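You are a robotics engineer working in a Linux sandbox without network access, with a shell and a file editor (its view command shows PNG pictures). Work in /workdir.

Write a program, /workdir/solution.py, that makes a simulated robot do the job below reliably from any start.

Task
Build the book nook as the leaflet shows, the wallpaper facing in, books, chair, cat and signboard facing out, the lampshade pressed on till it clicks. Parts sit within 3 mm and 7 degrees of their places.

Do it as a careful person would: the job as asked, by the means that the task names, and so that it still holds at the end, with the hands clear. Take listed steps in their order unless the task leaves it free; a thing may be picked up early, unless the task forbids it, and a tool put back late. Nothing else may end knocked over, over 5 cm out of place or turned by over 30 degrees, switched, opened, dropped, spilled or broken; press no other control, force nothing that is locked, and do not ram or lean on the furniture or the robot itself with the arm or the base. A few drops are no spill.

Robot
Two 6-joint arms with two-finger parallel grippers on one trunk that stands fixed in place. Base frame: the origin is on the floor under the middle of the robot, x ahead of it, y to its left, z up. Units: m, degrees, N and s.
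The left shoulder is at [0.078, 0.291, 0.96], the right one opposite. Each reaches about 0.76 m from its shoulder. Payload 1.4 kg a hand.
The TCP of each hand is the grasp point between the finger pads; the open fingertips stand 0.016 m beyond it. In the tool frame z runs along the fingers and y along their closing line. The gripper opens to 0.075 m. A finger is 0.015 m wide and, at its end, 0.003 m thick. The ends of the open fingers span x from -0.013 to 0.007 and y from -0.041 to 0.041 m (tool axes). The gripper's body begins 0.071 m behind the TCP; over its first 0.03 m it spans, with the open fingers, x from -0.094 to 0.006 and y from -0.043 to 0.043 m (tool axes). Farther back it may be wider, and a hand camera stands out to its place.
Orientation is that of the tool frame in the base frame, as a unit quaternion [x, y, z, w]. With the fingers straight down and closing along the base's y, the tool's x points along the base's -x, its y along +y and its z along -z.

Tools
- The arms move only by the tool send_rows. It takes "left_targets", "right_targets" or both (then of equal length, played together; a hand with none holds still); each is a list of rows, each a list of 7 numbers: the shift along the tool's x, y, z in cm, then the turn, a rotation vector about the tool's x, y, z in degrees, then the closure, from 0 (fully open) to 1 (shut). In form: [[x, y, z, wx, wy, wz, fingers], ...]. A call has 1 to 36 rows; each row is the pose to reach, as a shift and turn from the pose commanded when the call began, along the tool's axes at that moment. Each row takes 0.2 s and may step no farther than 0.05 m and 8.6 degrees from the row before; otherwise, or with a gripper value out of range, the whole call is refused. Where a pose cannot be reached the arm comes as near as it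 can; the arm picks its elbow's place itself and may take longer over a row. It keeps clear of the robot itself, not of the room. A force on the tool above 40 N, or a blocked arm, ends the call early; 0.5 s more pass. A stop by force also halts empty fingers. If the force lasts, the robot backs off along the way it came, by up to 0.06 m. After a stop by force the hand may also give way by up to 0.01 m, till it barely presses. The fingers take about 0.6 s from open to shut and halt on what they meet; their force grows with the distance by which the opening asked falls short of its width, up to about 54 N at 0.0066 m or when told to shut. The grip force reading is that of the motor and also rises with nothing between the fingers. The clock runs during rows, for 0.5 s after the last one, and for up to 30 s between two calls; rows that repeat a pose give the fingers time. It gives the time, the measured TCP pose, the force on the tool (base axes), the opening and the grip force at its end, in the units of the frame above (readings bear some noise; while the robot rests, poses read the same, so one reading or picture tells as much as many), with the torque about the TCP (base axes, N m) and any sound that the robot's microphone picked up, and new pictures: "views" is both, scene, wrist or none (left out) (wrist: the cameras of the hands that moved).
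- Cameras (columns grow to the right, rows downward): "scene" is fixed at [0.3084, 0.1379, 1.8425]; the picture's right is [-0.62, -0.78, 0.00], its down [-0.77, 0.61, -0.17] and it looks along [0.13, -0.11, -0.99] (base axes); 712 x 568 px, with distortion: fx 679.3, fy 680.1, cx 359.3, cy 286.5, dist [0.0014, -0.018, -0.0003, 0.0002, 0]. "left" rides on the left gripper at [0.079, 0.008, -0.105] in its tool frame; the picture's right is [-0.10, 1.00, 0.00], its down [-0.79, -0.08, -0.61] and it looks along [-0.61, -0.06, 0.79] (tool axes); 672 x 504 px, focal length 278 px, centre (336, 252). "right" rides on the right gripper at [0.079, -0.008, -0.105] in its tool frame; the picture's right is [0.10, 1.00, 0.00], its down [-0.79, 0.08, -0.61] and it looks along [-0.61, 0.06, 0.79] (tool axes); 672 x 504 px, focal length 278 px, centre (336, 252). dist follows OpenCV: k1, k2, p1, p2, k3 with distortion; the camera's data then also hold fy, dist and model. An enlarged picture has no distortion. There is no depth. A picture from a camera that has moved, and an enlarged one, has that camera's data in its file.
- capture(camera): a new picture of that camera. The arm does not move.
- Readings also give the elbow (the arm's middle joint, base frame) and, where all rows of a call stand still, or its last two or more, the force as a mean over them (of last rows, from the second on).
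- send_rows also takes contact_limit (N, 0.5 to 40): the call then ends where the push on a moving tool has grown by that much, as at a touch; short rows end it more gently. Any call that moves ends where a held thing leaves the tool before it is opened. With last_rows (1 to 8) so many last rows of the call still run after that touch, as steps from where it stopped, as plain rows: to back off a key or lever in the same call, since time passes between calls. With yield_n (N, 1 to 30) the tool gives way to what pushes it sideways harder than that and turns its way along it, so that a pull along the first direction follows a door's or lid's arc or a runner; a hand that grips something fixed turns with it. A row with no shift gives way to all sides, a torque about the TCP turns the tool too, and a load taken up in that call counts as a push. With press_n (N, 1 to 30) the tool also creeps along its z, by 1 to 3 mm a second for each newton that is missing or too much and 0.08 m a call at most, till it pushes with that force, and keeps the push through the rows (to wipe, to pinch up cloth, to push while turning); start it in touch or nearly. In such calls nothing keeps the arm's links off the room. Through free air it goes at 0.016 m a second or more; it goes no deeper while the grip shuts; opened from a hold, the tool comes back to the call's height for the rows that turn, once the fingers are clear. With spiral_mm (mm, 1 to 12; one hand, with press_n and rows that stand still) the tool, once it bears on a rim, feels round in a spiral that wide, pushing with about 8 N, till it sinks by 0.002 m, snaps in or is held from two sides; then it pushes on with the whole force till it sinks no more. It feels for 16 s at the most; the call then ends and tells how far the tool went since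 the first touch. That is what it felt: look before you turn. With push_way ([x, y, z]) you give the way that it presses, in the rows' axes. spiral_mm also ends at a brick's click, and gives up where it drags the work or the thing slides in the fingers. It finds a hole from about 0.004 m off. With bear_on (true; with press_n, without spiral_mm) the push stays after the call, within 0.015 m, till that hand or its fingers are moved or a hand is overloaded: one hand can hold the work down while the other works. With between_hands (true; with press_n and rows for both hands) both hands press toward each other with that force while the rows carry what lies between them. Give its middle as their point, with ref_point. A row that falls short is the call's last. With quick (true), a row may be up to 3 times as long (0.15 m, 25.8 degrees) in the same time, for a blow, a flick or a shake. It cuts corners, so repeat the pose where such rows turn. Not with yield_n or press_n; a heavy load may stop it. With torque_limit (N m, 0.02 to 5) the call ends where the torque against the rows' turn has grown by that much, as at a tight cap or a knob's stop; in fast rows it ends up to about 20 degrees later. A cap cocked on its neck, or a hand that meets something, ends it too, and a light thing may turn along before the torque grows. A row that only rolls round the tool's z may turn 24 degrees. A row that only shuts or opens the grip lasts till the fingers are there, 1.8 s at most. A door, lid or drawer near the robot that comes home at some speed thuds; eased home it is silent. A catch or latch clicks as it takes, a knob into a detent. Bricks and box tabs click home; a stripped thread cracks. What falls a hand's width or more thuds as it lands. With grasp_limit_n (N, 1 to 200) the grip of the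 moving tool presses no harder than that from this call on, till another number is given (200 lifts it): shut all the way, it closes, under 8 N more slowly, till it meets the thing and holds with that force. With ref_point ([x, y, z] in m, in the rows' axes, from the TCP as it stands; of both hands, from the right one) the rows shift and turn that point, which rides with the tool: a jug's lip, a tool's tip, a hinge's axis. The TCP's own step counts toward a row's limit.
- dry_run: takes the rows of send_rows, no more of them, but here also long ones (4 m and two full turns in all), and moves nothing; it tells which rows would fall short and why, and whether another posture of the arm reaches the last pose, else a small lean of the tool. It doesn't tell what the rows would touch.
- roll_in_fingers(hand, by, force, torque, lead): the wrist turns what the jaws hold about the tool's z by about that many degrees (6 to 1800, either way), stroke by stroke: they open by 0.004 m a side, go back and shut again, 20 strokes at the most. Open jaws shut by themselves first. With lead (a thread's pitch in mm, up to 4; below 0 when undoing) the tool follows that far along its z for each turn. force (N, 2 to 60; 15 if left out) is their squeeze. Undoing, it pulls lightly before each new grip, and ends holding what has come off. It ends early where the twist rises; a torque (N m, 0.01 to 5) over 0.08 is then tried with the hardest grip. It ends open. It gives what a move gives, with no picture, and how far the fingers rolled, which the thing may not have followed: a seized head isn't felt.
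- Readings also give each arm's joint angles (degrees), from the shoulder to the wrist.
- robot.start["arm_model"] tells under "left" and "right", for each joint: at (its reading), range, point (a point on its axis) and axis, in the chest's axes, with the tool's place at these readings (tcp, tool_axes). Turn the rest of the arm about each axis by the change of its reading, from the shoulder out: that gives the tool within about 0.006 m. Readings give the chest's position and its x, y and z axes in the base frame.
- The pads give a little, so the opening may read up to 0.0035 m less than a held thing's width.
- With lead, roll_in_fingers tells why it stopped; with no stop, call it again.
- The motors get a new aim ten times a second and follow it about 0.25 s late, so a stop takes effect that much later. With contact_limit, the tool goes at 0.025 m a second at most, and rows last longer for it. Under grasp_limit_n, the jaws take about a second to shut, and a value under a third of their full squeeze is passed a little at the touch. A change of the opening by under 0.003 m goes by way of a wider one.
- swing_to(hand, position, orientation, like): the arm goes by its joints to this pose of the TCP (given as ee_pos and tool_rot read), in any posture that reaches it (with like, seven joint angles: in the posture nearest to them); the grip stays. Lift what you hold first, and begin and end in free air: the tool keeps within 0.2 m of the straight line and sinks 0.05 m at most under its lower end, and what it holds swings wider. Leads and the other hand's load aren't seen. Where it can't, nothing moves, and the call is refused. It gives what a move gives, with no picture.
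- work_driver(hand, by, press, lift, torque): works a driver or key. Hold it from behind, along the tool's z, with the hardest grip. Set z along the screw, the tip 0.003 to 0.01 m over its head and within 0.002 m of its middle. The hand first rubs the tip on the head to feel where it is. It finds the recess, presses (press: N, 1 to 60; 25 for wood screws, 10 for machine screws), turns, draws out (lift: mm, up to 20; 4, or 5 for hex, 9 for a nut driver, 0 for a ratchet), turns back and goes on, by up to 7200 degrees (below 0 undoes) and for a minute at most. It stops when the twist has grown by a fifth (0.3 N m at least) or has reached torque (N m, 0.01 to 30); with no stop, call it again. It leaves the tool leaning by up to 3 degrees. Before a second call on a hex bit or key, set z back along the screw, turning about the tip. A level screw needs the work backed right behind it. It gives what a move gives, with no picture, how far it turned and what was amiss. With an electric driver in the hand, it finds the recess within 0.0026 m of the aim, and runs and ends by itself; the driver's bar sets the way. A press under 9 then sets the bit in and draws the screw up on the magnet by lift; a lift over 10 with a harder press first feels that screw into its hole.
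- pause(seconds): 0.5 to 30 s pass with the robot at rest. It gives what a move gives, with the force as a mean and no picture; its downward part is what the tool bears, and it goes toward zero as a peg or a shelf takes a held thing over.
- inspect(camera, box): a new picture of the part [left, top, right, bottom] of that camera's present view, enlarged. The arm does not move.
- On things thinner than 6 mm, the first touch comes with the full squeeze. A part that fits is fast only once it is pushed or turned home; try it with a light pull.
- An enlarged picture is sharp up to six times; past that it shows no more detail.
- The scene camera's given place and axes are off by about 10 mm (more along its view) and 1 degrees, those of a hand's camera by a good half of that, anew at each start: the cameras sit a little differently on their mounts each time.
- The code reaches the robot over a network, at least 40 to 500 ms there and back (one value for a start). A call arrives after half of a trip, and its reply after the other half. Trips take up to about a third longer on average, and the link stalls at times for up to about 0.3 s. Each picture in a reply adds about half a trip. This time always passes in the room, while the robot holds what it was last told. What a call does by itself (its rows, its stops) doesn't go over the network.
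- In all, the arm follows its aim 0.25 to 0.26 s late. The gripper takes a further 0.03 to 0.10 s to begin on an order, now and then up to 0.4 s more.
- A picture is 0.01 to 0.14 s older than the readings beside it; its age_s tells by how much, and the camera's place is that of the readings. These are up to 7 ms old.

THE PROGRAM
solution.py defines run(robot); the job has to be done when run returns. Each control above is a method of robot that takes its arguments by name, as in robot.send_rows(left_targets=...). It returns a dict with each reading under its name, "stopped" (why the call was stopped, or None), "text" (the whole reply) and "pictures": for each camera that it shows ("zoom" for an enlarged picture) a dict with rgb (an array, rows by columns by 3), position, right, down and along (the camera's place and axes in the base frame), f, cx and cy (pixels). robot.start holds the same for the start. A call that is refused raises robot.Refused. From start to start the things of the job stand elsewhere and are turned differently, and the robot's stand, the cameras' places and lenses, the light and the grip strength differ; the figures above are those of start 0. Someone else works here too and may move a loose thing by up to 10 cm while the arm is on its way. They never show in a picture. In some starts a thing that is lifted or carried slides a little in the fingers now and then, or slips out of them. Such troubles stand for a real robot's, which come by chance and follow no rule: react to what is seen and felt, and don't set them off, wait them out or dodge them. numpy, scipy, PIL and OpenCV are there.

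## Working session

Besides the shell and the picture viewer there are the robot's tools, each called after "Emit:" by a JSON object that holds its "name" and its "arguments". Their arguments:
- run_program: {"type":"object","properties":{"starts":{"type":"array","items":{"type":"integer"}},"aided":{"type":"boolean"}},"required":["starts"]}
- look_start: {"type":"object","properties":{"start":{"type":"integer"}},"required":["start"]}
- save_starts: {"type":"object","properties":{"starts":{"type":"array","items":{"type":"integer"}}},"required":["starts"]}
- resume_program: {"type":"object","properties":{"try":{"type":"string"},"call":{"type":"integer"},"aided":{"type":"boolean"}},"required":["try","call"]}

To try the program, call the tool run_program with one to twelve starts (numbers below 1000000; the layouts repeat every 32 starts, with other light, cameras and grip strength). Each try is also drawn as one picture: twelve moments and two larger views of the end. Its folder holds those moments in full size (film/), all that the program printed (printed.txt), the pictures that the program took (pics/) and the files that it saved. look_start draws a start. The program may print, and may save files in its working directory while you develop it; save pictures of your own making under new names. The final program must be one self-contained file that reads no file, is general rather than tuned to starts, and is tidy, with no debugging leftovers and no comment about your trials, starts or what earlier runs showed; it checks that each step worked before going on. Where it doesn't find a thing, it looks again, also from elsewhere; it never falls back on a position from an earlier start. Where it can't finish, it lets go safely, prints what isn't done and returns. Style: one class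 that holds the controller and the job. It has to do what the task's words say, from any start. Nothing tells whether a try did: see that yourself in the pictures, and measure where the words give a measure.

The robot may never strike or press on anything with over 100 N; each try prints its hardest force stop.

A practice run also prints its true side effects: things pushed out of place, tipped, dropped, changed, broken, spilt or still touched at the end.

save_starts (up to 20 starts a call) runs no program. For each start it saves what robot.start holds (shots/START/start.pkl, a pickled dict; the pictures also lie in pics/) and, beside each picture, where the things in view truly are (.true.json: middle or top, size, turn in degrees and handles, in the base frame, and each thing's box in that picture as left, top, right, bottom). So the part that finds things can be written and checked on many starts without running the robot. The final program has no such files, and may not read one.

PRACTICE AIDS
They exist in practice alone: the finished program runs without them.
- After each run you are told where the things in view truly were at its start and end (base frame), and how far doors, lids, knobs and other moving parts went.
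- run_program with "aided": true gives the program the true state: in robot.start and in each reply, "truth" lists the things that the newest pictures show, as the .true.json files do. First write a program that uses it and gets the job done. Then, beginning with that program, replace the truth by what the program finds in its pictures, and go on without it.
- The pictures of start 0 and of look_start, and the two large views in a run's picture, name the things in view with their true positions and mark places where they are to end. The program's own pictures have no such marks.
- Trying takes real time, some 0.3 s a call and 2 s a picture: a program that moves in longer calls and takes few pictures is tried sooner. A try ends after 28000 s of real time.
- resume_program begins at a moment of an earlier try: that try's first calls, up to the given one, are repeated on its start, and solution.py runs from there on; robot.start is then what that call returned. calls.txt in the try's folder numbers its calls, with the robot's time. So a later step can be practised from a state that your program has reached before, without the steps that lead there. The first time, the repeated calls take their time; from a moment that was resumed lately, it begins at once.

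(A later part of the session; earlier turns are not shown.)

```bash
cd /workdir && cat src/eyes.py; sed -n 1,290p src/job.py
```

```text
# ---------------------------------------------------------------- looking

def in_line(eye, target, bodies):
    """The bodies that may stand before or right behind the target, seen from the eye."""
    def cone(body):
        to = apply(body.pose, (body.shape.low + body.shape.high) / 2) - eye
        radius, distance = np.linalg.norm(body.shape.high - body.shape.low) / 2, np.linalg.norm(to)
        return to / distance, math.asin(radius / distance) if radius < distance else math.pi

    way, width = cone(target)
    return [body for body in bodies for other, wide in [cone(body)]
            if math.acos(np.clip(way @ other, -1, 1)) < width + wide + 0.02]


def blur_of(view, body, covariance):
    """By how many pixels a body with this uncertainty may stand off its expected place."""
    root = np.linalg.cholesky(covariance)
    corners = view.project(apply(body.pose, body.shape.corners))
    seen = view.inside(corners, -150) | ~view.inside(corners, -150).any()
    shifts = [view.project(apply(body.pose @ from_vector(0.1 * v), body.shape.corners)) - corners for v in root.T]
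    return float(np.median(10 * np.sqrt(np.square(shifts).sum((0, 2)))[seen]))


def with_model_error(fit, eye, body):
    """A fit's evidence and pull, weakened by what the drawn shape may differ from the real one."""
    size = np.linalg.norm(body.shape.high - body.shape.low) / 2
    sight = apply(inv(body.pose), eye)
    error = np.diag(np.r_[np.full(3, 0.1 * MM), np.full(3, 0.12 * MM / size)] ** 2)
    error[:3, :3] += np.outer(sight, sight) * (0.12 * MM / size) ** 2
    weaken = np.linalg.inv(np.eye(6) + fit.evidence @ error)
    return weaken @ fit.evidence, weaken @ (fit.evidence + fit.prior) @ fit.vector


def mat_balance(rgb):
    """What has to be added to a picture's log colours to give the mat its own colour."""
    level, balance = logs(rgb[::3, ::3]).reshape(-1, 3), np.zeros(3)
    for width in (0.15, 0.1, 0.06):
        mat = (np.abs(chroma(level + balance) - chroma(logs(MAT))) < width).all(1) & (level.mean(1) > 4)
        if mat.mean() > 0.02:
            balance = logs(MAT) - np.median(level[mat], 0)
    return balance


def likeness(level, paint, width=0.1, sheens=(0, 20, 50)):
    """How well log colours agree with a paint, lit or shaded, with or without a sheen: from 0 to 1."""
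    red, green, blue = np.moveaxis(level, -1, 0)
    bright = (red + green + blue) / 3
    variance = width ** 2 + (3.5 * np.exp(-bright)) ** 2
    misses = [((red - green - r + g) ** 2 + (blue - green - b + g) ** 2) / variance
              + (np.maximum(np.abs(bright - (r + g + b) / 3 + 0.2) - 0.55, 0) / 0.25) ** 2
              for r, g, b in [logs(np.add(paint, sheen)) for sheen in sheens]]
    return np.exp(-0.5 * np.min(misses, 0))


class Colours:
    """Judges by the colours in a view whether bodies stand at a place. What known bodies cover says nothing."""

    def __init__(self, view, known):
        self.view, self.level = view, logs(view.smooth) + view.balance
        self.mat = likeness(self.level, MAT, 0.055, (0,))
        covered = np.zeros(self.mat.shape, np.uint8)
        for points in [apply(body.pose, solid.points) for body in known for solid in body.shape.solids]:
            if ((points - view.eye) @ view.pose[:3, 2]).max() > 0.02:
                outline = cv2.convexHull(np.int32(np.clip(view.project(points), -2e4, 2e4) + 0.5))
                cv2.fillConvexPoly(covered, outline, 1)
                cv2.polylines(covered, [outline], True, 1, 2)
        self.open = np.pad(1 - covered[1:-1, 1:-1], 1).astype(np.float32)
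        self.maps = {}

    def agreement(self, paint):
        """A map that is high where the view has this paint; a paint of -1 is the mat, and of 0 any other."""
        if paint not in self.maps:
            like = likeness(self.level, paint) if paint[0] > 0 else 0.6
            self.maps[paint] = (self.open * (self.mat if paint[0] < 0 else (1 - self.mat) * like)).ravel()
        return self.maps[paint]

    def cells(self, points, shifts):
        """The numbers of the pixels that show each point after each shift."""
        view = self.view
        own, moved = np.float32((points - view.eye) @ view.pose[:3, :3]), np.float32(shifts @ view.pose[:3, :3])
        depth = np.maximum(own[:, 2] + moved[:, 2:], 1e-3)
        column, row = (np.clip((own[:, k] + moved[:, k, None]) / depth * np.float32(view.f[k]) + np.float32(
            view.centre[k] + 0.5), 0, int(view.size[k]) - 1).astype(np.int32) for k in (0, 1))
        return row * int(view.size[0]) + column

    def template(self, bodies, count):
        """Points on the bodies as the view would show them, with their paints, and on a rim of mat around them."""
        points = np.concatenate([apply(body.pose, body.shape.points) for body in bodies])
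        rim = 3 * MM + 0.04 * np.ptp(points, axis=0).max()
        pixels = self.view.project(np.concatenate([points + rim * way for way in np.r_[np.eye(3), -np.eye(3)]]))
        pixels = np.clip(pixels, -self.view.size, 2 * self.view.size)
        area = max(cv2.contourArea(cv2.convexHull(np.float32(pixels))), 1)
        ticks = [np.arange(a, b + 1, math.sqrt(area / (4 * count))) for a, b in zip(pixels.min(0), pixels.max(0))]
        rays = self.view.rays(np.stack(np.meshgrid(*ticks), -1).reshape(-1, 2))
        depth, paints, _ = cast(self.view.eye, rays, bodies)
        grown = cast(self.view.eye, rays, bodies, -rim)[0]
        inner, random = np.isfinite(depth), np.random.default_rng(0)
        paints, depth = np.where(inner[:, None], np.nan_to_num(paints), -1), np.where(inner, depth, grown)
        some = np.concatenate([random.permutation(np.flatnonzero(k))[:count] for k in (inner, np.isfinite(grown) & ~inner)])
        return self.view.eye + rays[some] * depth[some, None], paints[some]

    def scores(self, bodies, shifts=np.zeros((1, 3)), count=130):
        """For each shift of the bodies: how well the view agrees with them, and the share of them in sight."""
        points, paints = self.template(bodies, count)
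        cells, inner = self.cells(points, shifts), paints[:, 0] >= 0
        agreed, seen = np.zeros(cells.shape, np.float32), self.open.ravel()[cells]
        for paint in np.unique(paints, axis=0):
            same = (paints == paint).all(1)
            agreed[:, same] = self.agreement(tuple(paint))[cells[:, same]]
        body, rim = (agreed[:, k].sum(1) / (0.85 * seen[:, k].sum(1) + 0.15 * k.sum() + 1e-6) for k in (inner, ~inner))
        return body * (0.35 + 0.65 * rim), seen[:, inner].sum(1) / max(inner.sum(), 1)

    def search(self, bodies, symmetry, mat_outline):
        """The likeliest poses on the table, best first, for bodies that are given around the origin."""
        points = np.concatenate([apply(body.pose, body.shape.points) for body in bodies])
        size, z = np.ptp(points, axis=0)[:2], TABLE_Z - points[:, 2].min()
        pitch = 1.5 * MM + 0.05 * size.min()
        places = np.stack(np.meshgrid(np.arange(0.2, 0.85, pitch), np.arange(-0.65, 0.8, pitch), z), -1).reshape(-1, 3)
        places = places[self.view.inside(self.view.project(places))]
        if mat_outline is not None:
            places = places[inside(mat_outline, places) > 4 * MM + 0.2 * size.min()]
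        if not len(places):
            return []

        def best(places, yaws, count):
            found, middle = [], places.mean(0)
            for yaw in yaws:
                there = [Body(body.shape, upright(*middle, yaw) @ body.pose) for body in bodies]
                scores = self.scores(there, places - middle, count)[0]
                found += [(scores[k], places[k], yaw) for k in np.argsort(-scores)[:100]]
            return sorted(found, key=lambda entry: -entry[0])

        step = 15 * RAD if size.max() < 0.1 else 10 * RAD
        yaws = np.arange(0, 2 * math.pi / symmetry - 1e-6, step) if symmetry else [0]
        near = np.array(list(itertools.product(np.arange(-4, 5) * 0.4 * pitch, repeat=2))) @ np.eye(2, 3)
        core = near * 0.15 * size.min() / pitch + (0, 0, points[:, 2].mean())
        filled = (self.open * (1 - self.mat)).ravel()[self.cells(core[::4], places)].mean(1)
        rough, fine = best(places[filled >= min(0.3, filled.max())], yaws, 50), []
        while rough and len(fine) < 4:
            _, place, yaw = rough[0]
            fine += best(place + near, yaw + step * np.arange(-2, 3) / 3 if symmetry else [0], 150)[:1]
            rough = [entry for entry in rough if math.dist(entry[1], place) > 0.7 * size.min()]
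        return [(score, upright(*place, yaw)) for score, place, yaw in sorted(fine, key=lambda entry: -entry[0])]


def outline_of_mat(view):
    """Corners of the mat, as far as the view shows it."""
    mat = np.uint8(likeness(logs(view.smooth) + view.balance, MAT, 0.06, (0,)) > 0.4)
    _, labels, stats, _ = cv2.connectedComponentsWithStats(cv2.morphologyEx(mat, cv2.MORPH_OPEN, np.ones((5, 5))))
    areas = stats[1:, cv2.CC_STAT_AREA]
    pixels = np.argwhere(np.isin(labels, 1 + np.flatnonzero(areas > 0.08 * areas.max())))[:, ::-1]
    return view.on_level(cv2.convexHull(np.float32(pixels))[:, 0], TABLE_Z)[:, :2]


def inside(outline, points):
    """How far points lie inside a convex outline, seen from above."""
    planes = ConvexHull(outline).equations
    return -(points[..., :2] @ planes[:, :2].T + planes[:, 2]).max(-1)


def books_in_front(view, shelf):
    """Whether the books are at a shelf's -y, judged by the long side that the view shows."""
    side = np.sign(apply(inv(shelf), view.eye)[1])
    points = np.stack(np.meshgrid(np.linspace(-22, 22, 60), side * 9.95, np.linspace(10, 22, 7)), -1)[0] * MM
    level = logs(view.sample(view.project(apply(shelf, points))))
    pattern = np.median(np.abs(level[3:] - level[:-3]).mean((0, 2)))
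    return (pattern > 0.1) == (side < 0)


# ---------------------------------------------------------------- the job

SEARCH_ORDER = ["floor", "wall rack", "leaflet", "small rack", "back beam", "front beam", "armchair", "blue shelf",
                "green shelf", "red shelf", "table disc", "lampshade", "teapot", "footstool", "pot plant", "lamp stand",
                "table leg"]
MISTAKEN_TURNS = {"floor": 2, "wall rack": 2, "small rack": 2, "armchair": 4, "teapot": 12}
NEARBY = np.array(list(itertools.product((-4, -2, 0, 2, 4), (-4, -2, 0, 2, 4), (0,)))) * MM
RISE, SLACK, DETOUR = 28 * MM, 5 * MM, 7.0
SIDED = ("red shelf", "green shelf", "blue shelf", "armchair", "teapot")


class Trouble(Exception):
    """A step did not go as planned."""


class BookNook:
    def __init__(self, robot):
        self.robot, self.belief, self.random = robot, Belief(), np.random.default_rng(0)
        self.arms = [Arm(robot, side, self.belief) for side in ("left", "right")]
        self.scene = SceneCamera(robot, self.belief)
        self.things = {kind.name: Thing(kind, self.belief) for kind in kit()}
        self.floor, self.parts = self.things["floor"], list(self.things.values())[4:]
        self.mat, self.unsure, self.site, self.ready, self.homes = None, set(), None, False, {}

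    # ------------------------------------------------------------ seeing

    def bodies(self, without=()):
        return [thing.body for thing in self.things.values() if thing.known and thing not in without] + [ROBOT_STAND]

    def with_load(self, thing):
        return [thing] + [part for part in self.parts if part.parent is thing]

    def hands(self):
        return [body for arm in self.arms for body in arm.bodies]

    def picture(self, eye, points=None, rim=12):
        """A new view, enlarged to these points."""
        eye.lens.pose, low, high = eye.camera, np.zeros(2), eye.lens.size
        if points is not None:
            pixels = eye.lens.project(points)
            low, high = np.maximum(pixels.min(0) - rim, 0), np.minimum(pixels.max(0) + rim, eye.lens.size)
        half = np.clip(((high - low) / eye.lens.size).max(), 1 / 5, 1) * eye.lens.size / 2
        middle = np.clip((low + high) / 2, half, eye.lens.size - half)
        picture = eye.inspect([int(v) for v in np.r_[middle - half, middle + half]])
        if eye.balance is None:
            eye.balance = mat_balance(picture["rgb"])
        return View(picture, eye.camera, eye.balance)

    def expected(self, eye, thing):
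        """Derivative and covariance of a thing's pose as this camera sees it."""
        _, slope = self.belief.linear(lambda: inv(eye.camera) @ thing.pose, eye.eye_keys + thing.keys)
        return slope, self.belief.variance(slope) + np.diag(spread(0.1, 0.1, 0.05, 0.05) ** 2)

    def outline(self, eye, *things):
        """Points that a picture must take in to show these things wherever they may be."""
        points = []
        for thing in things:
            slack = 2.5 * np.sqrt(np.diag(self.expected(eye, thing)[1])[:3].max()) + 2 * MM
            middle = (thing.shape.low + thing.shape.high) / 2
            points.append(apply(thing.pose, thing.shape.corners + slack * np.sign(thing.shape.corners - middle)))
        return np.concatenate(points)

    def fit(self, eye, view, thing, more=np.zeros(6)):
        """Lays a thing onto a view, within what is known of its place and this much more."""
        view.pose, body = eye.camera, thing.body
        prior = self.expected(eye, thing)[1] + np.diag(np.square(more))
        group = self.with_load(thing)
        others = in_line(view.eye, body, self.bodies(group) + self.hands()) + [BACKDROP]
        fit = Fit(view, body, prior, others, [one.body for one in group[1:]])
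        return fit.search(int(np.clip(3 * blur_of(view, body, prior), 6, 90)))

    def accept(self, eye, view, thing, fit):
        self.belief.learn(self.expected(eye, thing)[0], *with_model_error(fit, view.eye, thing.body))

    def see(self, eye, view, thing, *wider, enough=0.6):
        """Finds a thing in a view and learns from it. If it is not where expected, the wider spreads are tried."""
        best, used = self.fit(eye, view, thing), np.zeros(6)
        for more in wider:
            if best.support < 0.8:
                fit = self.fit(eye, view, thing, more)
                if fit.support > best.support + 0.08:
                    best, used = fit, more
        if best.support < enough or best.count < 25:
            return False
        thing.loosen(used)
        self.accept(eye, view, thing, best)
        return True

    def bearing(self, eye, thing, at):
        """What the colours in a view tell of a thing's pose: its direction and, roughly, its turn."""
        sight, size = unit(apply(inv(at), eye.camera[:3, 3])), np.ptp(thing.shape.corners, axis=0).max()
        information = np.zeros((6, 6))
        information[:3, :3] = (np.eye(3) - np.outer(sight, sight)) / (2 * MM + 0.02 * size) ** 2
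        information[5, 5] = 1 / (2 * RAD + 5 * MM / size) ** 2
        return information

    def assume(self, eye, thing, at):
        """Takes a thing to stand on the table where this camera seems to show it."""
        thing.put(None, at, spread(100, 0.3, 0.05, 30 if thing.kind.symmetry else 0.05))
        self.belief.learn(self.expected(eye, thing)[0], self.bearing(eye, thing, at), np.zeros(6))

    def recognise(self, eye, view, thing, at):
        """How well a view shows a thing near this pose, in the best of the turns that look alike, and its pose there."""
        group, count, found = self.with_load(thing), MISTAKEN_TURNS.get(thing.name, 1), []
        thing.local = None
        colours = Colours(view, self.bodies() + self.hands())
        for k in range(count):
            self.assume(eye, thing, at @ turn(2, 2 * math.pi * k / count))
            fit = self.fit(eye, view, thing)
            colour = colours.scores([Body(one.shape, fit.motion @ one.pose) for one in group], count=250)[0][0]
            there = fit.motion @ thing.pose
            place = view.on_level(view.project(there[:3, 3]), at[2, 3])
            found.append(((fit.count > 25) * (fit.support + min(colour, 0.6)), upright(*place, yaw_of(there))))
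        thing.local = None
        return max(found, key=lambda entry: entry[0])

    def find(self, thing, eye, view):
        """Searches a whole view for a loose thing by its colours, and makes sure of it in enlarged views."""
        thing.local, view.pose = None, eye.camera
        group = [Body(one.shape, np.eye(4) if one is thing else one.relative) for one in self.with_load(thing)]
        colours, tried = Colours(view, self.bodies() + self.hands()), []
        for score, at in colours.search(group, thing.kind.symmetry, self.mat)[:3]:
            if score > 0.2 and not any(merit > 1.15 for merit, *_ in tried):
                self.assume(eye, thing, at)
                zoom = self.picture(eye, self.outline(eye, *self.with_load(thing)))
                tried.append((*self.recognise(eye, zoom, thing, at), zoom))
        merit, at, zoom = max(tried, key=lambda entry: entry[0], default=(0, None, None))
        if merit > 0.85:
            self.assume(eye, thing, at)
            self.see(eye, zoom, thing, enough=0.3)
            self.unsure |= {thing.name} & set(SIDED)
        return thing.known

    def survey(self):
        """Finds with the fixed camera all that it shows."""
        view = self.picture(self.scene)
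        self.mat = outline_of_mat(view)
        for thing in self.things.values():
            thing.local = None
        for name, (rack, x, y) in RACKED.items():
            self.things[name].put(self.things[rack], shift(x * MM, y * MM), spread(0.4, 0.2, 0.5, 0.3))
        for name in SEARCH_ORDER:
            self.find(self.things[name], self.scene, view)

    def see_fingers(self, arm):
        """Finds where the hand's camera truly sits from the open fingers in its picture."""
        body = arm.bodies[0]
        view = self.picture(arm, apply(body.pose, grid((-10, 10), (-55, 55), (-35, 28), pitch=200)))
        slope = self.belief.linear(lambda: inv(arm.camera) @ arm.pose, arm.eye_keys)[1]
        fit = Fit(view, body, self.belief.variance(slope) + np.diag(spread(0.3, 0.3, 0.1, 0.1) ** 2)).search(60)
        if fit.support > 0.6:
            weaken = np.linalg.inv(np.eye(6) + fit.evidence @ np.diag(spread(0.5, 0.5, 1.5, 1.5) ** 2))
            self.belief.learn(slope, weaken @ fit.evidence, weaken @ (fit.evidence + fit.prior) @ fit.vector)
        return fit.support > 0.6

    def viewpoints(self, arm, middle, ground):
        """Poses near a point that the empty hand can take at ease, well above this height."""
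        states = np.r_[middle[:2], ground, math.atan2(*(middle - arm.base)[1::-1]), 0] + self.random.uniform(
            (-0.3, -0.28, 0.04, -1.9, -0.3), (0.15, 0.28, 0.2, 1.9, 0.8), (6000, 5))
        poses = poses_of(states)
        _, joints, stretch = arm.solve(poses)
        poses = poses[(joints > 8 * RAD) & (stretch > 15 * MM) & (states[:, 0] > 0.25)][:900]
        return poses[Room(self.bodies(), ground).clearance(poses, self.hand_cloud(arm, OPEN)) > 0.025]

    def shown(self, arm, poses, points, room):
        """For each pose of the hand and each point, whether the hand's camera would show it."""
        cameras = poses @ arm.mount
        x, y, z = np.einsum("nji,nkj->ink", cameras[:, :3, :3], points - cameras[:, None, :3, 3])
        shown = (np.abs(x) < 0.8 * z) & (y < -0.12 * z) & (y > -0.7 * z)
        i, k = np.nonzero(shown)
        shown[i, k] = room.in_sight(cameras[i, :3, 3], points[k])
        return shown

    def calibrate(self, arm):
        """Learns an arm's errors from views of the floor plate out of very different postures."""
        middle = self.floor.pose[:3, 3]
        poses = self.viewpoints(arm, middle, TABLE_Z + 0.14)
        poses = poses[self.shown(arm, poses, middle[None], Room(self.bodies([self.floor])))[:, 0]]
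        distance = np.linalg.norm((poses @ arm.mount)[:, :3, 3] - middle, axis=1)
        poses = poses[distance < np.percentile(distance, 70)]
        q, chosen, fingers, views = arm.solve(poses)[0], [], False, 0
        for _ in range(5):
            apart = np.linalg.norm((q[:, None] - q[chosen]) * (3, 2, 1.5, 1.5, 1.5, 0.7), axis=2).min(1, initial=9)
            chosen.append(int(np.argmax(apart)))
        for k in sorted(chosen, key=lambda k: q[k, 5]):
            self.travel(arm, poses[k], OPEN)
            view = self.picture(arm, self.outline(arm, self.floor) if views else None)
            fingers = fingers or self.see_fingers(arm)
            views += (views or self.glimpse(arm, view, self.floor)) and self.see(arm, view, self.floor)
        return fingers and views >= 3

    def glimpse(self, eye, view, thing):
        """Learns from the colours alone where a view shows a thing that is known to stand on the table."""
        view.pose = eye.camera
        found = Colours(view, self.hands()).search([Body(thing.shape, np.eye(4))], thing.kind.symmetry, None)
        if not found or found[0][0] < 0.3:
            return False
        miss = to_vector(inv(thing.pose) @ found[0][1])
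        miss[5] = wrap(2 * miss[5]) / 2
        information = self.bearing(eye, thing, found[0][1])
        self.belief.learn(self.expected(eye, thing)[0], information, information @ miss)
        return True

    def examine(self, part):
        """Looks at a part from before or behind to tell which way it faces."""
        middle, room = apply(part.pose, (0, 0, part.shape.high[2] / 2)), Room(self.bodies([part]))
        faces = apply(part.pose, [(0, part.shape.low[1], part.shape.high[2] / 2), (0, part.shape.high[1], part.shape.high[2] / 2)])
        options = []
        for arm in self.arms:
            poses = self.viewpoints(arm, middle, TABLE_Z + 0.03)
            sight = (poses @ arm.mount)[:, :3, 3] - middle
            facing = unit(sight) @ part.pose[:3, 1]
            shown = self.shown(arm, poses, faces, room)[np.arange(len(poses)), np.int32(facing > 0)]
            merit = shown * np.minimum(np.abs(facing), 0.6) / np.maximum(np.linalg.norm(sight, axis=1), 0.17)
            options += [(merit[k], arm, poses[k]) for k in np.argsort(-merit)[:1]]
        _, arm, target = max(options, key=lambda option: option[0])
        self.travel(arm, target, OPEN)
        view = self.picture(arm, self.outline(arm, part), 25)
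        merit, at = self.recognise(arm, view, part, part.pose)
        if merit < 0.9:
            raise Trouble(f"the {part.name} is not where it was")
        self.assume(arm, part, at)
        self.see(arm, view, part, enough=0.3)
        if part.name.endswith("shelf") and not books_in_front(view, part.pose):
            self.assume(arm, part, part.pose @ turn(2, math.pi))
            self.see(arm, view, part, enough=0.3)
        self.unsure.discard(part.name)

    def review(self):
        """Makes sure with the fixed camera that the loose things stand where they are believed to."""
        self.park(*self.arms)
        view = self.picture(self.scene)
        loose = [thing for thing in map(self.things.get, SEARCH_ORDER) if not isinstance(thing.parent, Arm) and not thing.seated]
        for thing in loose:
            if thing.known:
                group = self.with_load(thing)
                score, seen = Colours(view, self.bodies(group) + self.hands()).scores([one.body for one in group], NEARBY)
                if seen.mean() > 0.5 and score.max() < 0.22:
                    thing.local = None
        for thing in loose:
            if not thing.known:
                self.find(thing, self.scene, view)
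        self.explore([thing for thing in loose if not thing.known], view)

    def explore(self, missing, view):
        """Searches with the hands' cameras, first where the fixed camera does not see."""
        if not missing:
            return
        spots = np.stack(np.meshgrid(np.arange(0.25, 0.8, 0.04), np.arange(-0.6, 0.75, 0.04), TABLE_Z + 0.01), -1).reshape(-1, 3)
        room = Room(self.bodies())
        spots = spots[(inside(self.mat, spots) > -0.03) & room.in_sight(spots + UP, spots)]
        seen = view.inside(view.project(spots), 10) & (cast(view.eye, unit(spots - view.eye), self.bodies() + self.hands())[0] == np.inf)
        wanted = np.where(seen, 0.05, 1.0)
        options = [(arm, poses) for arm in self.arms
                   for poses in [self.viewpoints(arm, arm.base + (0.45, 0, 0), TABLE_Z + 0.12)[:150]]]
        shown = [self.shown(arm, poses, spots, room) & (np.linalg.norm(spots - poses[:, None, :3, 3], axis=2) < 0.38)
                 for arm, poses in options]
        for _ in range(8):
            side = int(np.argmax([(some @ wanted).max() for some in shown]))
            (arm, poses), k = options[side], np.argmax(shown[side] @ wanted)
            wanted[shown[side][k]] *= 0.02
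            self.travel(arm, poses[k], OPEN)
            view = self.picture(arm)
            missing = [thing for thing in missing if not self.find(thing, arm, view)]
            if not missing:
                return

    def get_to_know(self):
        """Finds all things, and the errors of the arms and cameras."""
        for arm in self.arms:
            arm.swing(tool_pose(arm.base + (0.22, arm.base[1] / 3, 0.06), arm.base[1], 0.1))
            arm.follow(paced(np.array([state_of(arm.pose, arm), arm.rest]), MARGINS[-1]), closure=0.0)
        for _ in range(3):
            self.survey()
            if self.floor.known:
                before = inv(self.scene.camera) @ self.floor.pose
                learnt = all([self.calibrate(arm) for arm in self.arms])
                self.park(*self.arms)
                view = self.picture(self.scene, self.outline(self.scene, self.floor))
                fit = self.fit(self.scene, view, self.floor, spread(3, 0, 0, 1))
                after = fit.motion @ self.floor.pose
                moved = view.project(apply(after, self.floor.shape.corners)) - view.project(
                    apply(self.scene.camera @ before, self.floor.shape.corners))
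                if learnt and fit.support > 0.6 and np.abs(moved).max() < 5:
                    self.mat = outline_of_mat(self.picture(self.scene))
                    return self.review()
            for eye in self.arms + [self.scene]:
                eye.forget()
```

```bash
cd /workdir && sed -n 290,660p src/job.py; cat exp/dbg.py exp/e9.py
```

```text
                eye.forget()
        raise Trouble("the floor plate cannot be seen well enough")

    # ------------------------------------------------------------ planning

    def seat(self, part):
        """Where a part belongs: its place on the floor plate, shifted with the parts that carry it."""
        under = [self.things[name] for name in part.kind.on]
        shifts = [apply(one.relative @ inv(one.kind.seat), (*one.kind.seat[:2, 3], part.kind.seat[2, 3])) - one.kind.seat[:3, 3]
                  for one in under if one.seated]
        return self.floor.pose @ shift(*np.mean(shifts or [np.zeros(3)], 0)[:2]) @ part.kind.seat

    def nook(self, part, site):
        """The nook as it will stand at this site when a part's turn comes."""
        return [Body(self.floor.shape, site)] + [Body(one.shape, site @ (one.relative if one.seated else one.kind.seat))
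                                                 for one in self.parts[:self.parts.index(part)]]

    def outlook(self, part, site):
        """All that will stand about when a part's turn comes."""
        return self.nook(part, site) + self.bodies([self.floor] + self.parts[:self.parts.index(part) + 1])

    def hold_costs(self, part, at, others, taking=True, reach=True):
        """For each arm and each hold, how hard it is to take the part at this pose or to put it there."""
        kind, tools = part.kind, at @ part.kind.holds
        costs = np.tile(np.where(kind.square | taking, kind.costs / 2 + kind.skews * taking, np.inf), (2, 1))
        if reach:
            costs += [reach_costs(arm, tools, RISE) for arm in self.arms]
        some = np.isfinite(costs).any(0)
        gaps = np.minimum(kind.spans[some] + 2 * (SLACK if taking else SLACK - MM), OPEN)
        costs[:, some] += room_costs(self.arms[0], tools[some], gaps, Body(part.shape, at), others)[0]
        return costs

    def transfer(self, part, at, others):
        """The cost, the arm and the hold of the best way to take a part from where it is to this pose."""
        kind = part.kind
        costs = self.hold_costs(part, part.pose, self.bodies([part]))
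        costs += kind.by_family(self.hold_costs(part, at, others, False))[:, kind.families]
        side, k = np.unravel_index(np.argmin(costs), costs.shape)
        return costs[side, k], self.arms[side], k

    def reach_table(self, kind, places):
        """For each arm, each of these places of a part and each of its holds, the cost of reaching it."""
        costs = np.full((2, len(places), len(kind.holds)), np.inf, np.float32)
        for first in range(0, len(places), 100):
            tools = places[first:first + 100, None] @ kind.holds[kind.coarse]
            costs[:, first:first + 100, kind.coarse] = [reach_costs(arm, tools, RISE) for arm in self.arms]
        return costs

    def in_lane(self, site):
        """The things that are in the way if the floor plate is slid to this site."""
        there = Body(self.floor.shape, site)
        lane = footprint(self.floor.body, Body(self.floor.shape, blend(self.floor.pose, site, 0.5)), there)
        return [thing for thing in self.things.values() if thing.known and thing is not self.floor and not thing.parent
                and (distance_between(footprint(thing.body), lane) < 7 * MM
                     or distance_between(footprint(thing.body), footprint(there)) < 14 * MM)]

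    def choose_site(self):
        """Where to build, so that all seats are in easy reach and few things have to be moved."""
        here, kind = self.floor.pose, self.floor.kind
        sites = [here] + [upright(x, y, here[2, 3], yaw_of(here) + angle * RAD) for x in np.arange(0.38, 0.53, 0.02)
                          for y in np.arange(-0.08, 0.19, 0.025) for angle in (0, -12, 12, -28, 28)]
        sites = [site for site in sites if site is here or inside(self.mat, footprint(Body(kind.shape, site))).min() > 3 * MM]
        totals = np.array([sum(DETOUR if thing in self.parts else np.inf for thing in self.in_lane(site)) + 3
                           + 10 * math.dist(site[:3, 3], here[:3, 3]) + 2 * abs(wrap(yaw_of(site) - yaw_of(here)))
                           for site in sites])
        totals[0], sites = 0, np.array(sites)
        slides = self.hold_costs(self.floor, here, self.bodies([self.floor]))[:, None] + self.reach_table(kind, sites[1:])
        totals[1:] += slides.min((0, 2))
        sites, totals = sites[np.isfinite(totals)], totals[np.isfinite(totals)]
        for part in self.parts:
            kind = part.kind
            puts = kind.by_family(self.reach_table(kind, sites @ kind.seat)
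                                  + self.hold_costs(part, here @ kind.seat, self.nook(part, here), False, False)[:, None])
            if part.parent:
                takes = np.array([[0], [DETOUR]])
            else:
                takes = np.minimum(kind.by_family(self.hold_costs(part, part.pose, self.bodies([part, self.floor]))), DETOUR)
            totals += np.minimum((takes[:, None] + puts).min((0, 2)), 10 * DETOUR)
        return sites[np.argmin(totals)]

    def choose_spot(self, part, site):
        """A free place on the table to which a part can be taken now, and from there to its seat later."""
        kind, yaws = part.kind, np.arange(0, 360 / part.kind.symmetry, 30) if part.kind.symmetry else [0]
        spots = np.array([upright(x, y, TABLE_Z, yaw * RAD) for x in np.arange(0.28, 0.64, 0.03)
                          for y in np.arange(-0.5, 0.72, 0.03) for yaw in yaws])
        base = kind.cloud * (1, 1, 0)
        spots = spots[inside(self.mat, np.einsum("nij,kj->nki", spots[:, :3, :3], kind.shape.corners) + spots[:, None, :3, 3]).min(1) > 12 * MM]
        lane = [Body(self.floor.shape, blend(self.floor.pose, site, share)) for share in np.linspace(0, 1, 4)]
        free = Room(self.bodies([part]) + lane).clearance(spots, base)
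        spots, free = spots[free > 17 * MM], free[free > 17 * MM]
        now, later = self.bodies([part]), self.outlook(part, site)
        takes = kind.by_family(self.hold_costs(part, part.pose, now))
        puts = kind.by_family(self.hold_costs(part, site @ kind.seat, later, False))

        def total(first, second):
            return (takes[:, None] + first).min((0, 2)) + (puts[:, None] + second).min((0, 2))

        table = kind.by_family(self.reach_table(kind, spots))
        extra = 2 * np.linalg.norm(spots[:, :3, 3] - part.pose[:3, 3], axis=1) + 40 * (MARGINS[-1] - free)
        rough, best = total(table, table) + extra, (np.inf, None)
        for k in np.argsort(rough)[:40]:
            if rough[k] + 1 < best[0]:
                first, second = (kind.by_family(self.hold_costs(part, spots[k], others, False))[:, None] for others in (now, later))
                best = min(best, (total(first, second)[0] + extra[k], spots[k]), key=lambda entry: entry[0])
        return best

    # ------------------------------------------------------------ moving

    def hand_cloud(self, arm, gap):
        cloud = [finger_cloud(round(gap, 3)), palm_cloud(round(gap, 3))]
        if arm.load:
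            cloud.append(apply(arm.load.relative, arm.load.kind.cloud))
        return np.concatenate(cloud)

    def check(self, arm):
        if arm.load and arm.gap < max(arm.held_gap - 3 * MM, 1.5 * MM):
            raise Trouble(f"the {arm.load.name} left the hand")
        if arm.reply["stopped"]:
            raise Trouble(f"the {arm.side} arm stopped: {arm.reply['stopped']}")

    def go(self, arm, target, *how, **options):
        arm.go(target, *how, **options)
        self.check(arm)

    def travel(self, arm, target, gap=None):
        """Takes the hand and its load to a pose in free air; the other arm makes room."""
        self.park(*[other for other in self.arms if other is not arm])
        self.move(arm, state_of(target, arm), gap)

    def move(self, arm, goal, gap=None):
        if arm.adrift:
            arm.swing(arm.forward(arm.angles + arm.lag))
        cloud = self.hand_cloud(arm, max(gap or 0, arm.gap))
        way = find_way(arm, Room(self.bodies([arm.load]), TABLE_Z), cloud, state_of(arm.pose, arm), goal)
        if way is None:
            raise Trouble(f"there is no free way for the {arm.side} hand")
        arm.follow(way, closure=None if gap is None else 1 - gap / OPEN)
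        self.check(arm)

    def park(self, *arms):
        for arm in arms:
            if math.dist(arm.pose[:3, 3], arm.rest[:3]) > 0.06:
                self.move(arm, arm.rest)

    # ------------------------------------------------------------ handling

    def sight(self, arm, thing):
        """Finds a thing anew from close by, before it is taken."""
        view = self.picture(arm, self.outline(arm, thing), 40)
        if thing.parent:
            self.see(arm, view, thing.parent, spread(10, 0, 0, 4))
        if not self.see(arm, view, thing, spread(5, 0, 0, 4 * bool(thing.kind.symmetry))):
            raise Trouble(f"the {thing.name} is not where it was")

    def look(self, arm, part):
        """Finds the part in the hand, the floor plate and what the part is to stand on, all in one view."""
        view = self.picture(arm, self.outline(arm, part), 90)
        if not self.see(arm, view, self.floor, spread(4, 0, 0, 2), spread(20, 0, 0, 6)):
            raise Trouble("the floor plate is not where it was")
        for name in part.kind.on:
            self.see(arm, view, self.things[name])
        part.loosen(spread(0.1, 0.1, 0.2, 0.1 * bool(part.kind.symmetry)))
        self.see(arm, view, part, spread(2.5, 2.5, 6, 3 * bool(part.kind.symmetry)))

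    def rise(self, tool, thing):
        """How far the hand must go up from a pose in which it holds a thing for the fingers to clear it."""
        return max(apply(thing.pose, thing.shape.corners)[:, 2].max() - apply(tool, FINGER_END)[:, 2].min(), 0) + 13 * MM

    def take(self, arm, thing, k):
        """Grips a thing with one of its holds."""
        kind, grip, hold = thing.kind, thing.kind.grips[k], thing.kind.holds[k]
        planned, narrow = thing.pose @ hold, min(kind.spans[k] + 2 * SLACK, OPEN)
        free = room_costs(arm, planned[None], np.array([narrow]), thing.body, self.bodies([thing]))[1][0]
        self.travel(arm, shift(z=self.rise(planned, thing)) @ planned, min(narrow + np.clip(free - 4 * MM, 0, 8 * MM), OPEN))
        self.sight(arm, thing)
        if math.dist(planned[:3, 3], (thing.pose @ hold)[:3, 3]) > 8 * MM:
            raise Trouble(f"the {thing.name} has moved")
        self.go(arm, thing.pose @ hold)
        self.see(arm, self.picture(arm, self.outline(arm, thing), 40), thing)
        if math.dist(arm.pose[:3, 3], (thing.pose @ hold)[:3, 3]) > 2 * MM:
            self.go(arm, thing.pose @ hold)
        if thing is self.floor:
            self.go(arm, thing.pose @ hold, force=-2 * UP)
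        arm.set_gap(0)
        if not max(grip.width - 5 * MM, 1.5 * MM) < arm.gap < grip.width + 4 * MM:
            arm.set_gap(narrow)
            self.go(arm, shift(z=self.rise(arm.pose, thing)) @ arm.pose)
            raise Trouble(f"the fingers missed the {thing.name}")
        arm.load, arm.held_gap, thing.seated = thing, arm.gap, False
        thing.hand_over(arm)
        closing = turn(2, grip.heading * RAD)[:3, 1]
        closing, point = thing.relative[:3, :3] @ closing, apply(thing.relative, grip.point)
        square = from_vector(np.r_[0, 0, 0, math.asin(np.linalg.norm(np.cross(closing, (0, 1, 0)))) * unit(np.cross(closing, (0, 1, 0)))])
        thing.local = shift(point[0], 0, point[2]) @ square @ shift(*-point) @ thing.local
        thing.loosen(np.array([0.4 + abs(grip.skew) / 12, 0.8, 0.4, 15, 20, 15]) * MM, thing.relative[:3, :3].T)

    def lift(self, arm, part):
        self.go(arm, shift(z=24 * MM) @ arm.pose)
        self.see(arm, self.picture(arm, self.outline(arm, part), 20), part, spread(2.5, 2.5, 6, 3 * bool(part.kind.symmetry)))

    def best_turn(self, arm, part, at):
        """Of the turns of the held part that look the same, the one that is easiest to put at this pose."""
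        tools = at @ part.kind.turns @ inv(part.relative)
        gaps = np.full(len(tools), round(arm.gap + 2 * SLACK - MM, 3))
        room = room_costs(arm, tools, gaps, Body(part.shape, at), self.bodies([part]))[0]
        return part.kind.turns[np.argmin(np.minimum(room, 20) + reach_costs(arm, tools, RISE))]

    def let_go(self, arm, parent):
        """Opens the hand without a jolt and takes it up and clear."""
        thing, arm.load = arm.load, None
        arm.relax()
        thing.hand_over(parent)
        arm.set_gap(arm.gap + 2 * SLACK)
        self.go(arm, shift(z=self.rise(arm.pose, thing)) @ arm.pose)

    def set_down(self, arm, spot):
        """Stands the held part on the table."""
        part = arm.load
        tool = spot @ self.best_turn(arm, part, spot) @ inv(part.relative)
        self.travel(arm, shift(z=20 * MM) @ tool)
        self.go(arm, tool, 0.008, force=-1.5 * UP)
        self.let_go(arm, None)
        part.settle()
        self.sight(arm, part)

    def stow(self, part, spot):
        cost, arm, k = self.transfer(part, spot, self.bodies([part]))
        if cost == np.inf:
            raise Trouble(f"the {part.name} is out of reach")
        self.take(arm, part, k)
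        self.lift(arm, part)
        self.set_down(arm, spot)

    def slide(self, board, handle, goal):
        """Slides the floor plate or a rack over the table, holding it by a handle that stands on it."""
        there = goal @ inv(board.pose) @ handle.pose
        costs = self.hold_costs(handle, handle.pose, self.bodies([handle]))
        costs += [reach_costs(arm, there @ handle.kind.holds, RISE) for arm in self.arms]
        side, k = np.unravel_index(np.argmin(costs), costs.shape)
        if costs[side, k] == np.inf:
            raise Trouble(f"the {board.name} is out of reach")
        arm, place = self.arms[side], handle.relative
        self.take(arm, handle, k)
        board.hand_over(arm)
        for _ in range(3):
            self.go(arm, goal @ inv(board.relative), 0.008)
            board.loosen(spread(3, 1, 1.5, 2))
            if not self.see(arm, self.picture(arm, self.outline(arm, board)), board, spread(20, 0, 0, 8)):
                break
            if math.dist(board.pose[:2, 3], goal[:2, 3]) < 6 * MM:
                break
        board.hand_over(None)
        self.let_go(arm, None if handle is board else board)
        board.settle()
        if handle is not board:
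            handle.put(board, place, spread(0.4, 0.2, 1, 0.3))
        self.sight(arm, board)

    # ------------------------------------------------------------ mounting

    def line_up(self, arm, part, place, within):
        """Brings the held part to a pose just above its seat, coming down anew until it is close enough."""
        for attempt in range(3):
            if attempt:
                self.go(arm, shift(z=12 * MM) @ place() @ inv(part.relative))
            self.go(arm, place() @ inv(part.relative), 0.007)
            self.look(arm, part)
            if math.dist(part.pose[:2, 3], place()[:2, 3]) < within:
                return

    def press(self, arm, part, place, force):
        self.go(arm, place @ inv(part.relative), 0.004, force=-force * UP, point=part.relative[:3, 3])
        self.floor.loosen(spread(0.4, 0, 0, 0.2))

    def height(self, part):
        return apply(inv(self.seat(part)), part.pose[:3, 3])[2]

    def onto_pegs(self, arm, part, seat):
        self.line_up(arm, part, lambda: seat() @ shift(z=PEG * MM + 3 * MM), 1.3 * MM)
        self.press(arm, part, seat(), 3)
        self.look(arm, part)
        return self.height(part) < 2 * MM

    def mount(self, arm, part):
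        """Sets the held part into its seat, lets go of it and checks that it stays there."""
        turned = self.best_turn(arm, part, self.seat(part))
        over = shift(0, 13 * MM * part.name.endswith("wall"), part.kind.depth + 15 * MM)
        self.travel(arm, self.seat(part) @ over @ turned @ inv(part.relative))
        self.look(arm, part)
        for offset in (0, 1.5, -1.5, 0, 3, -3):
            aside = shift(*offset * MM * unit(arm.pose[:3, 0] * (1, 1, 0)))
            if (self.onto_pegs if part.kind.depth < 5 * MM else self.into_slots)(arm, part, lambda: aside @ self.seat(part) @ turned):
                break
            self.go(arm, shift(z=12 * MM) @ arm.pose)
        else:
            raise Trouble(f"the {part.name} does not go into its seat")
        self.let_go(arm, self.floor)
        part.put(self.floor, inv(self.floor.pose) @ self.seat(part), spread(0.5, 0.15, 0.5, 0.8 * bool(part.kind.symmetry) + 0.05))
        view = self.picture(arm, self.outline(arm, part), 90)
        self.see(arm, view, self.floor, spread(4, 0, 0, 2))
        if not self.see(arm, view, part, spread(3, 3, 5, 5 * bool(part.kind.symmetry)), enough=0.5):
            raise Trouble(f"the {part.name} is not seen in its seat")
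        part.seated = True

    # ------------------------------------------------------------ the order of work

    def prepare(self):
        """One step toward having the floor plate in easy reach and all parts where they can be had later."""
        if self.site is None:
            self.site = self.choose_site()
        if math.dist(self.site[:2, 3], self.floor.pose[:2, 3]) > 12 * MM:
            options = [(*self.choose_spot(thing, self.site), thing) for thing in self.in_lane(self.site)]
            if not options:
                return self.slide(self.floor, self.floor, self.site)
            cost, spot, part = min(options, key=lambda option: option[0])
            if cost == np.inf:
                raise Trouble("there is no room for the floor plate")
            return self.stow(part, spot)
        for part in self.parts:
            if not part.parent and self.hold_costs(part, part.pose, self.outlook(part, self.floor.pose)).min() > DETOUR:
                if self.hold_costs(part, part.pose, self.bodies([part])).min() < DETOUR:
                    return self.stow(part, self.choose_spot(part, self.floor.pose)[1])
        self.ready = True

    def bring_near(self, part):
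        """Shifts a rack a little, so that a part in it comes within reach."""
        rack = part.parent
        home, others = self.homes.setdefault(rack.name, rack.pose), self.bodies(self.with_load(rack))
        goals = np.array([shift(x * MM, y * MM) @ home @ turn(2, angle * RAD) for x in range(-36, 37, 12)
                          for y in range(-36, 37, 12) for angle in range(-24, 25, 6) if math.hypot(x, y) < 41])
        goals = goals[Room(others).clearance(goals, rack.kind.cloud) > 4 * MM]
        costs = 20 * np.linalg.norm(goals[:, :3, 3] - rack.pose[:3, 3], axis=1)
        plates, handles = self.with_load(rack)[1:], []
        for plate in plates:
            table = self.reach_table(plate.kind, goals @ plate.relative) + plate.kind.costs / 2
            puts = plate.kind.by_family(self.hold_costs(plate, self.seat(plate), self.nook(plate, self.floor.pose), False))
            costs += (plate.kind.by_family(table) + puts[:, None]).min((0, 2))
            handles.append((table + self.hold_costs(plate, plate.pose, self.bodies([plate]))[:, None]).min((0, 2)))
        costs += np.min(handles, 0)
        k = np.argmin(costs)
        if costs[k] == np.inf:
            raise Trouble(f"the {part.name} is out of reach")
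        self.slide(rack, plates[np.argmin(np.array(handles)[:, k])], goals[k])

    def step(self):
        """Does the next thing that has to be done."""
        if self.unsure:
            return self.examine(self.things[min(self.unsure)])
        if not self.ready:
            return self.prepare()
        part = next(part for part in self.parts if not part.seated)
        cost, arm, k = self.transfer(part, self.seat(part), self.bodies([part]))
        if cost > DETOUR and part.name in RACKED and (cost == np.inf or part.parent.name not in self.homes):
            return self.bring_near(part)
        if cost > DETOUR + 2 and not part.parent:
            detour, spot = self.choose_spot(part, self.floor.pose)
            if detour + 3 < cost:
                return self.stow(part, spot)
        if cost == np.inf:
            raise Trouble(f"the {part.name} is out of reach")
        self.take(arm, part, k)
        self.lift(arm, part)
        self.mount(arm, part)

import time, pickle
LOG=open('log.txt','w'); FITS=open('fits.pkl','wb')
SC=np.array([1e3,1e3,1e3,1/RAD,1/RAD,1/RAD]); J=[None]
def log(*a):
    LOG.write(' '.join(np.array2string(x,precision=1 if np.abs(x).max()>.5 else 2,suppress_small=True,max_line_width=200) if isinstance(x,np.ndarray) else f'{x:.3g}' if isinstance(x,float) else str(x) for x in a)+'\n'); LOG.flush()
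NPIC=[0]; NCALL=[0]
def clock(job=None): return round(max(a.reply['clock'] for a in J[0].arms))
class Counted:
    def __init__(s,r): s.r=r; s.start=r.start; s.Refused=r.Refused
    def __getattr__(s,n):
        def f(**k):
            NCALL[0]+=1; r=getattr(s.r,n)(**k); s.last=r
            extra=[l for l in r.get('text','').split('\n') if not l.startswith(('left','right','chest','clock','stops so far','picture','zoom','Picture'))and l.strip()]
            if n!='inspect' and (extra or r.get('stopped')): log('      call',NCALL[0],r.get('stopped'),str(extra)[:300])
            return r
        return f
def patch(name):
    def deco(f):
        old=getattr(BookNook,name); setattr(BookNook,name,lambda *a,**k:f(old,*a,**k))
    return deco
@patch('__init__')
def _(old,self,robot): J[0]=self; old(self,Counted(robot))
@patch('picture')
def _(old,self,eye,*a,**k):
    v=old(self,eye,*a,**k); NPIC[0]+=1; v.n=NPIC[0]; v.call=NCALL[0]; v.drawn={}; return v
def draw(view,name,f):
    if f.count>12:
        view.drawn[name]=visible_edges(view,[Body(f.moving[0].shape,f.motion@f.frame)],f.others,900)[1]
    im=(255*(view.rgb[:,:,::-1]/255)**0.75).astype(np.uint8)
    for i,px in enumerate(view.drawn.values()):
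        for u in np.round(px).astype(int): im[u[1],u[0]]=[(255,255,0),(255,0,255),(0,255,255),(0,255,0)][i%4]
    cv2.imwrite(f'p{view.n:03d}.jpg',im,[1,88])
@patch('fit')
def _(old,self,eye,view,thing,*a,**k):
    t=time.process_time(); f=old(self,eye,view,thing,*a,**k)
    log(f'      fit p{view.n} {getattr(eye,"side","scene")[0]} {thing.name} {f.support:.2f} n{f.count} d',f.vector*SC,'sd',np.sqrt(np.diag(f.covariance))*SC,f'{time.process_time()-t:.1f}s')
    if thing.name not in view.drawn: draw(view,thing.name,f)
    return f
@patch('accept')
def _(old,self,eye,view,thing,f):
    draw(view,thing.name,f); old(self,eye,view,thing,f)
    pickle.dump(dict(n=view.n,call=view.call,name=thing.name,eye=getattr(eye,'side','scene'),cam=eye.camera,pose=thing.pose,held=isinstance(thing.parent,Arm),support=f.support,balance=view.balance,
       hand=(eye.pose,eye.gap) if isinstance(eye,Arm) else None,others=[(b.name,b.pose) for b in f.others if b.name]),FITS); FITS.flush()
def told(name,show):
    @patch(name)
    def _(old,self,*a,**k):
        log(f'{"  "*DEPTH[0]}> {name}',*show(*a),f't{clock()} c{NCALL[0]} cpu{time.process_time():.0f}'); DEPTH[0]+=1
        try: return old(self,*a,**k)
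        finally: DEPTH[0]-=1
DEPTH=[0]
def xyz(T): return np.r_[T[:3,3]*1e3,yaw_of(T)/RAD]
for n_,s_ in dict(survey=lambda:(),review=lambda:(),calibrate=lambda a:(a.side,),examine=lambda p:(p.name,),explore=lambda m,v:([t.name for t in m],),
    take=lambda a,t,k:(a.side,t.name,'lean',LEANS[k%len(LEANS)],'head',t.kind.grips[k].heading,'skew',t.kind.grips[k].skew,xyz(t.pose)),
    mount=lambda a,p:(p.name,'gap',a.gap*1e3,'in hand',to_vector(inv(turn(1,math.pi))@p.relative)*SC),set_down=lambda a,s:(xyz(s),),slide=lambda b,h,g:(b.name,xyz(b.pose),xyz(g)),let_go=lambda a,p:()).items(): told(n_,s_)
@patch('recognise')
def _(old,self,eye,view,thing,at):
    r=old(self,eye,view,thing,at); log('    recognise',thing.name,float(r[0]),xyz(r[1])); return r
def miss(job,part):
    M=inv(job.seat(part))@part.pose; M=M@min(part.kind.turns,key=lambda T:abs(yaw_of(M@T))); return to_vector(M)*SC
@patch('look')
def _(old,self,arm,part):
    before=miss(self,part); old(self,arm,part); log('    look',f'p{NPIC[0]}',part.name,'before',before,'after',miss(self,part),'F',np.array(arm.reply[arm.side+'_force']))
_books=books_in_front
def books_in_front(view,shelf):
    side = np.sign(apply(inv(shelf), view.eye)[1])
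    points = np.stack(np.meshgrid(np.linspace(-22, 22, 60), side * 9.95, np.linspace(10, 22, 7)), -1)[0] * MM
    level = logs(view.sample(view.project(apply(shelf, points))))
    log('    books p%d'%view.n,float(np.median(np.abs(level[3:] - level[:-3]).mean((0, 2)))),side); return _books(view,shelf)
def save(job,name):
    S=dict(b=(job.belief.blocks,job.belief.mean,job.belief.covariance),n=NPIC[0],calls=NCALL[0],
      things={n:(getattr(t.parent,'name',getattr(t.parent,'side',None)),t.local,t.seated) for n,t in job.things.items()},
      arms=[dict({k:v for k,v in vars(a).items() if k not in('robot','belief','reply','lens','load')},load=a.load.name if a.load else None) for a in job.arms],
      scene=(job.scene.lens.given,job.scene.balance),extra={k:v for k,v in vars(job).items() if k not in('robot','belief','arms','scene','things','floor','parts')},
      layout=dict(mat=job.mat,poses={t.name:t.pose for t in job.things.values() if t.known}))
    pickle.dump(S,open(name,'wb'))
def load(job,name):
    S=pickle.load(open(name,'rb')); job.belief.blocks,job.belief.mean,job.belief.covariance=S['b']; NPIC[0]=S['n']; NCALL[0]=S['calls']; par=dict(job.things,**{a.side:a for a in job.arms})
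    for n,(p,l,s) in S['things'].items(): t=job.things[n]; t.parent=par.get(p); t.local=l; t.seated=s
    for a,d in zip(job.arms,S['arms']): vars(a).update(d); a.load=job.things.get(a.load)
    job.scene.lens.given,job.scene.balance=S['scene']; vars(job).update(S['extra'])
@patch('step')
def _(old,self):
    save(self,f's{NCALL[0]:04d}.pkl'); return old(self)
def calib(job):
    for arm in job.arms:
        b=job.belief[arm.side+' joints']; log(arm.side,'offsets',b[:6]/RAD,'sag',b[6:9]*100,'backlash',b[9:12]/RAD,'eye',job.belief[arm.side+' eye']*SC,'lag',arm.lag/RAD,'fric',arm.friction/RAD)
def run(robot):
    job=BookNook(robot)
    try:
        job.get_to_know(); calib(job)
        while job.unsure: job.step()
    except Trouble as e: print('TROUBLE',e)
    save(job,'end.pkl'); calib(job); print('missing',[t.name for t in job.things.values() if not t.known],clock(),NCALL,time.process_time())
    for t in job.things.values():
        if t.known: log(t.name,xyz(t.pose))
```

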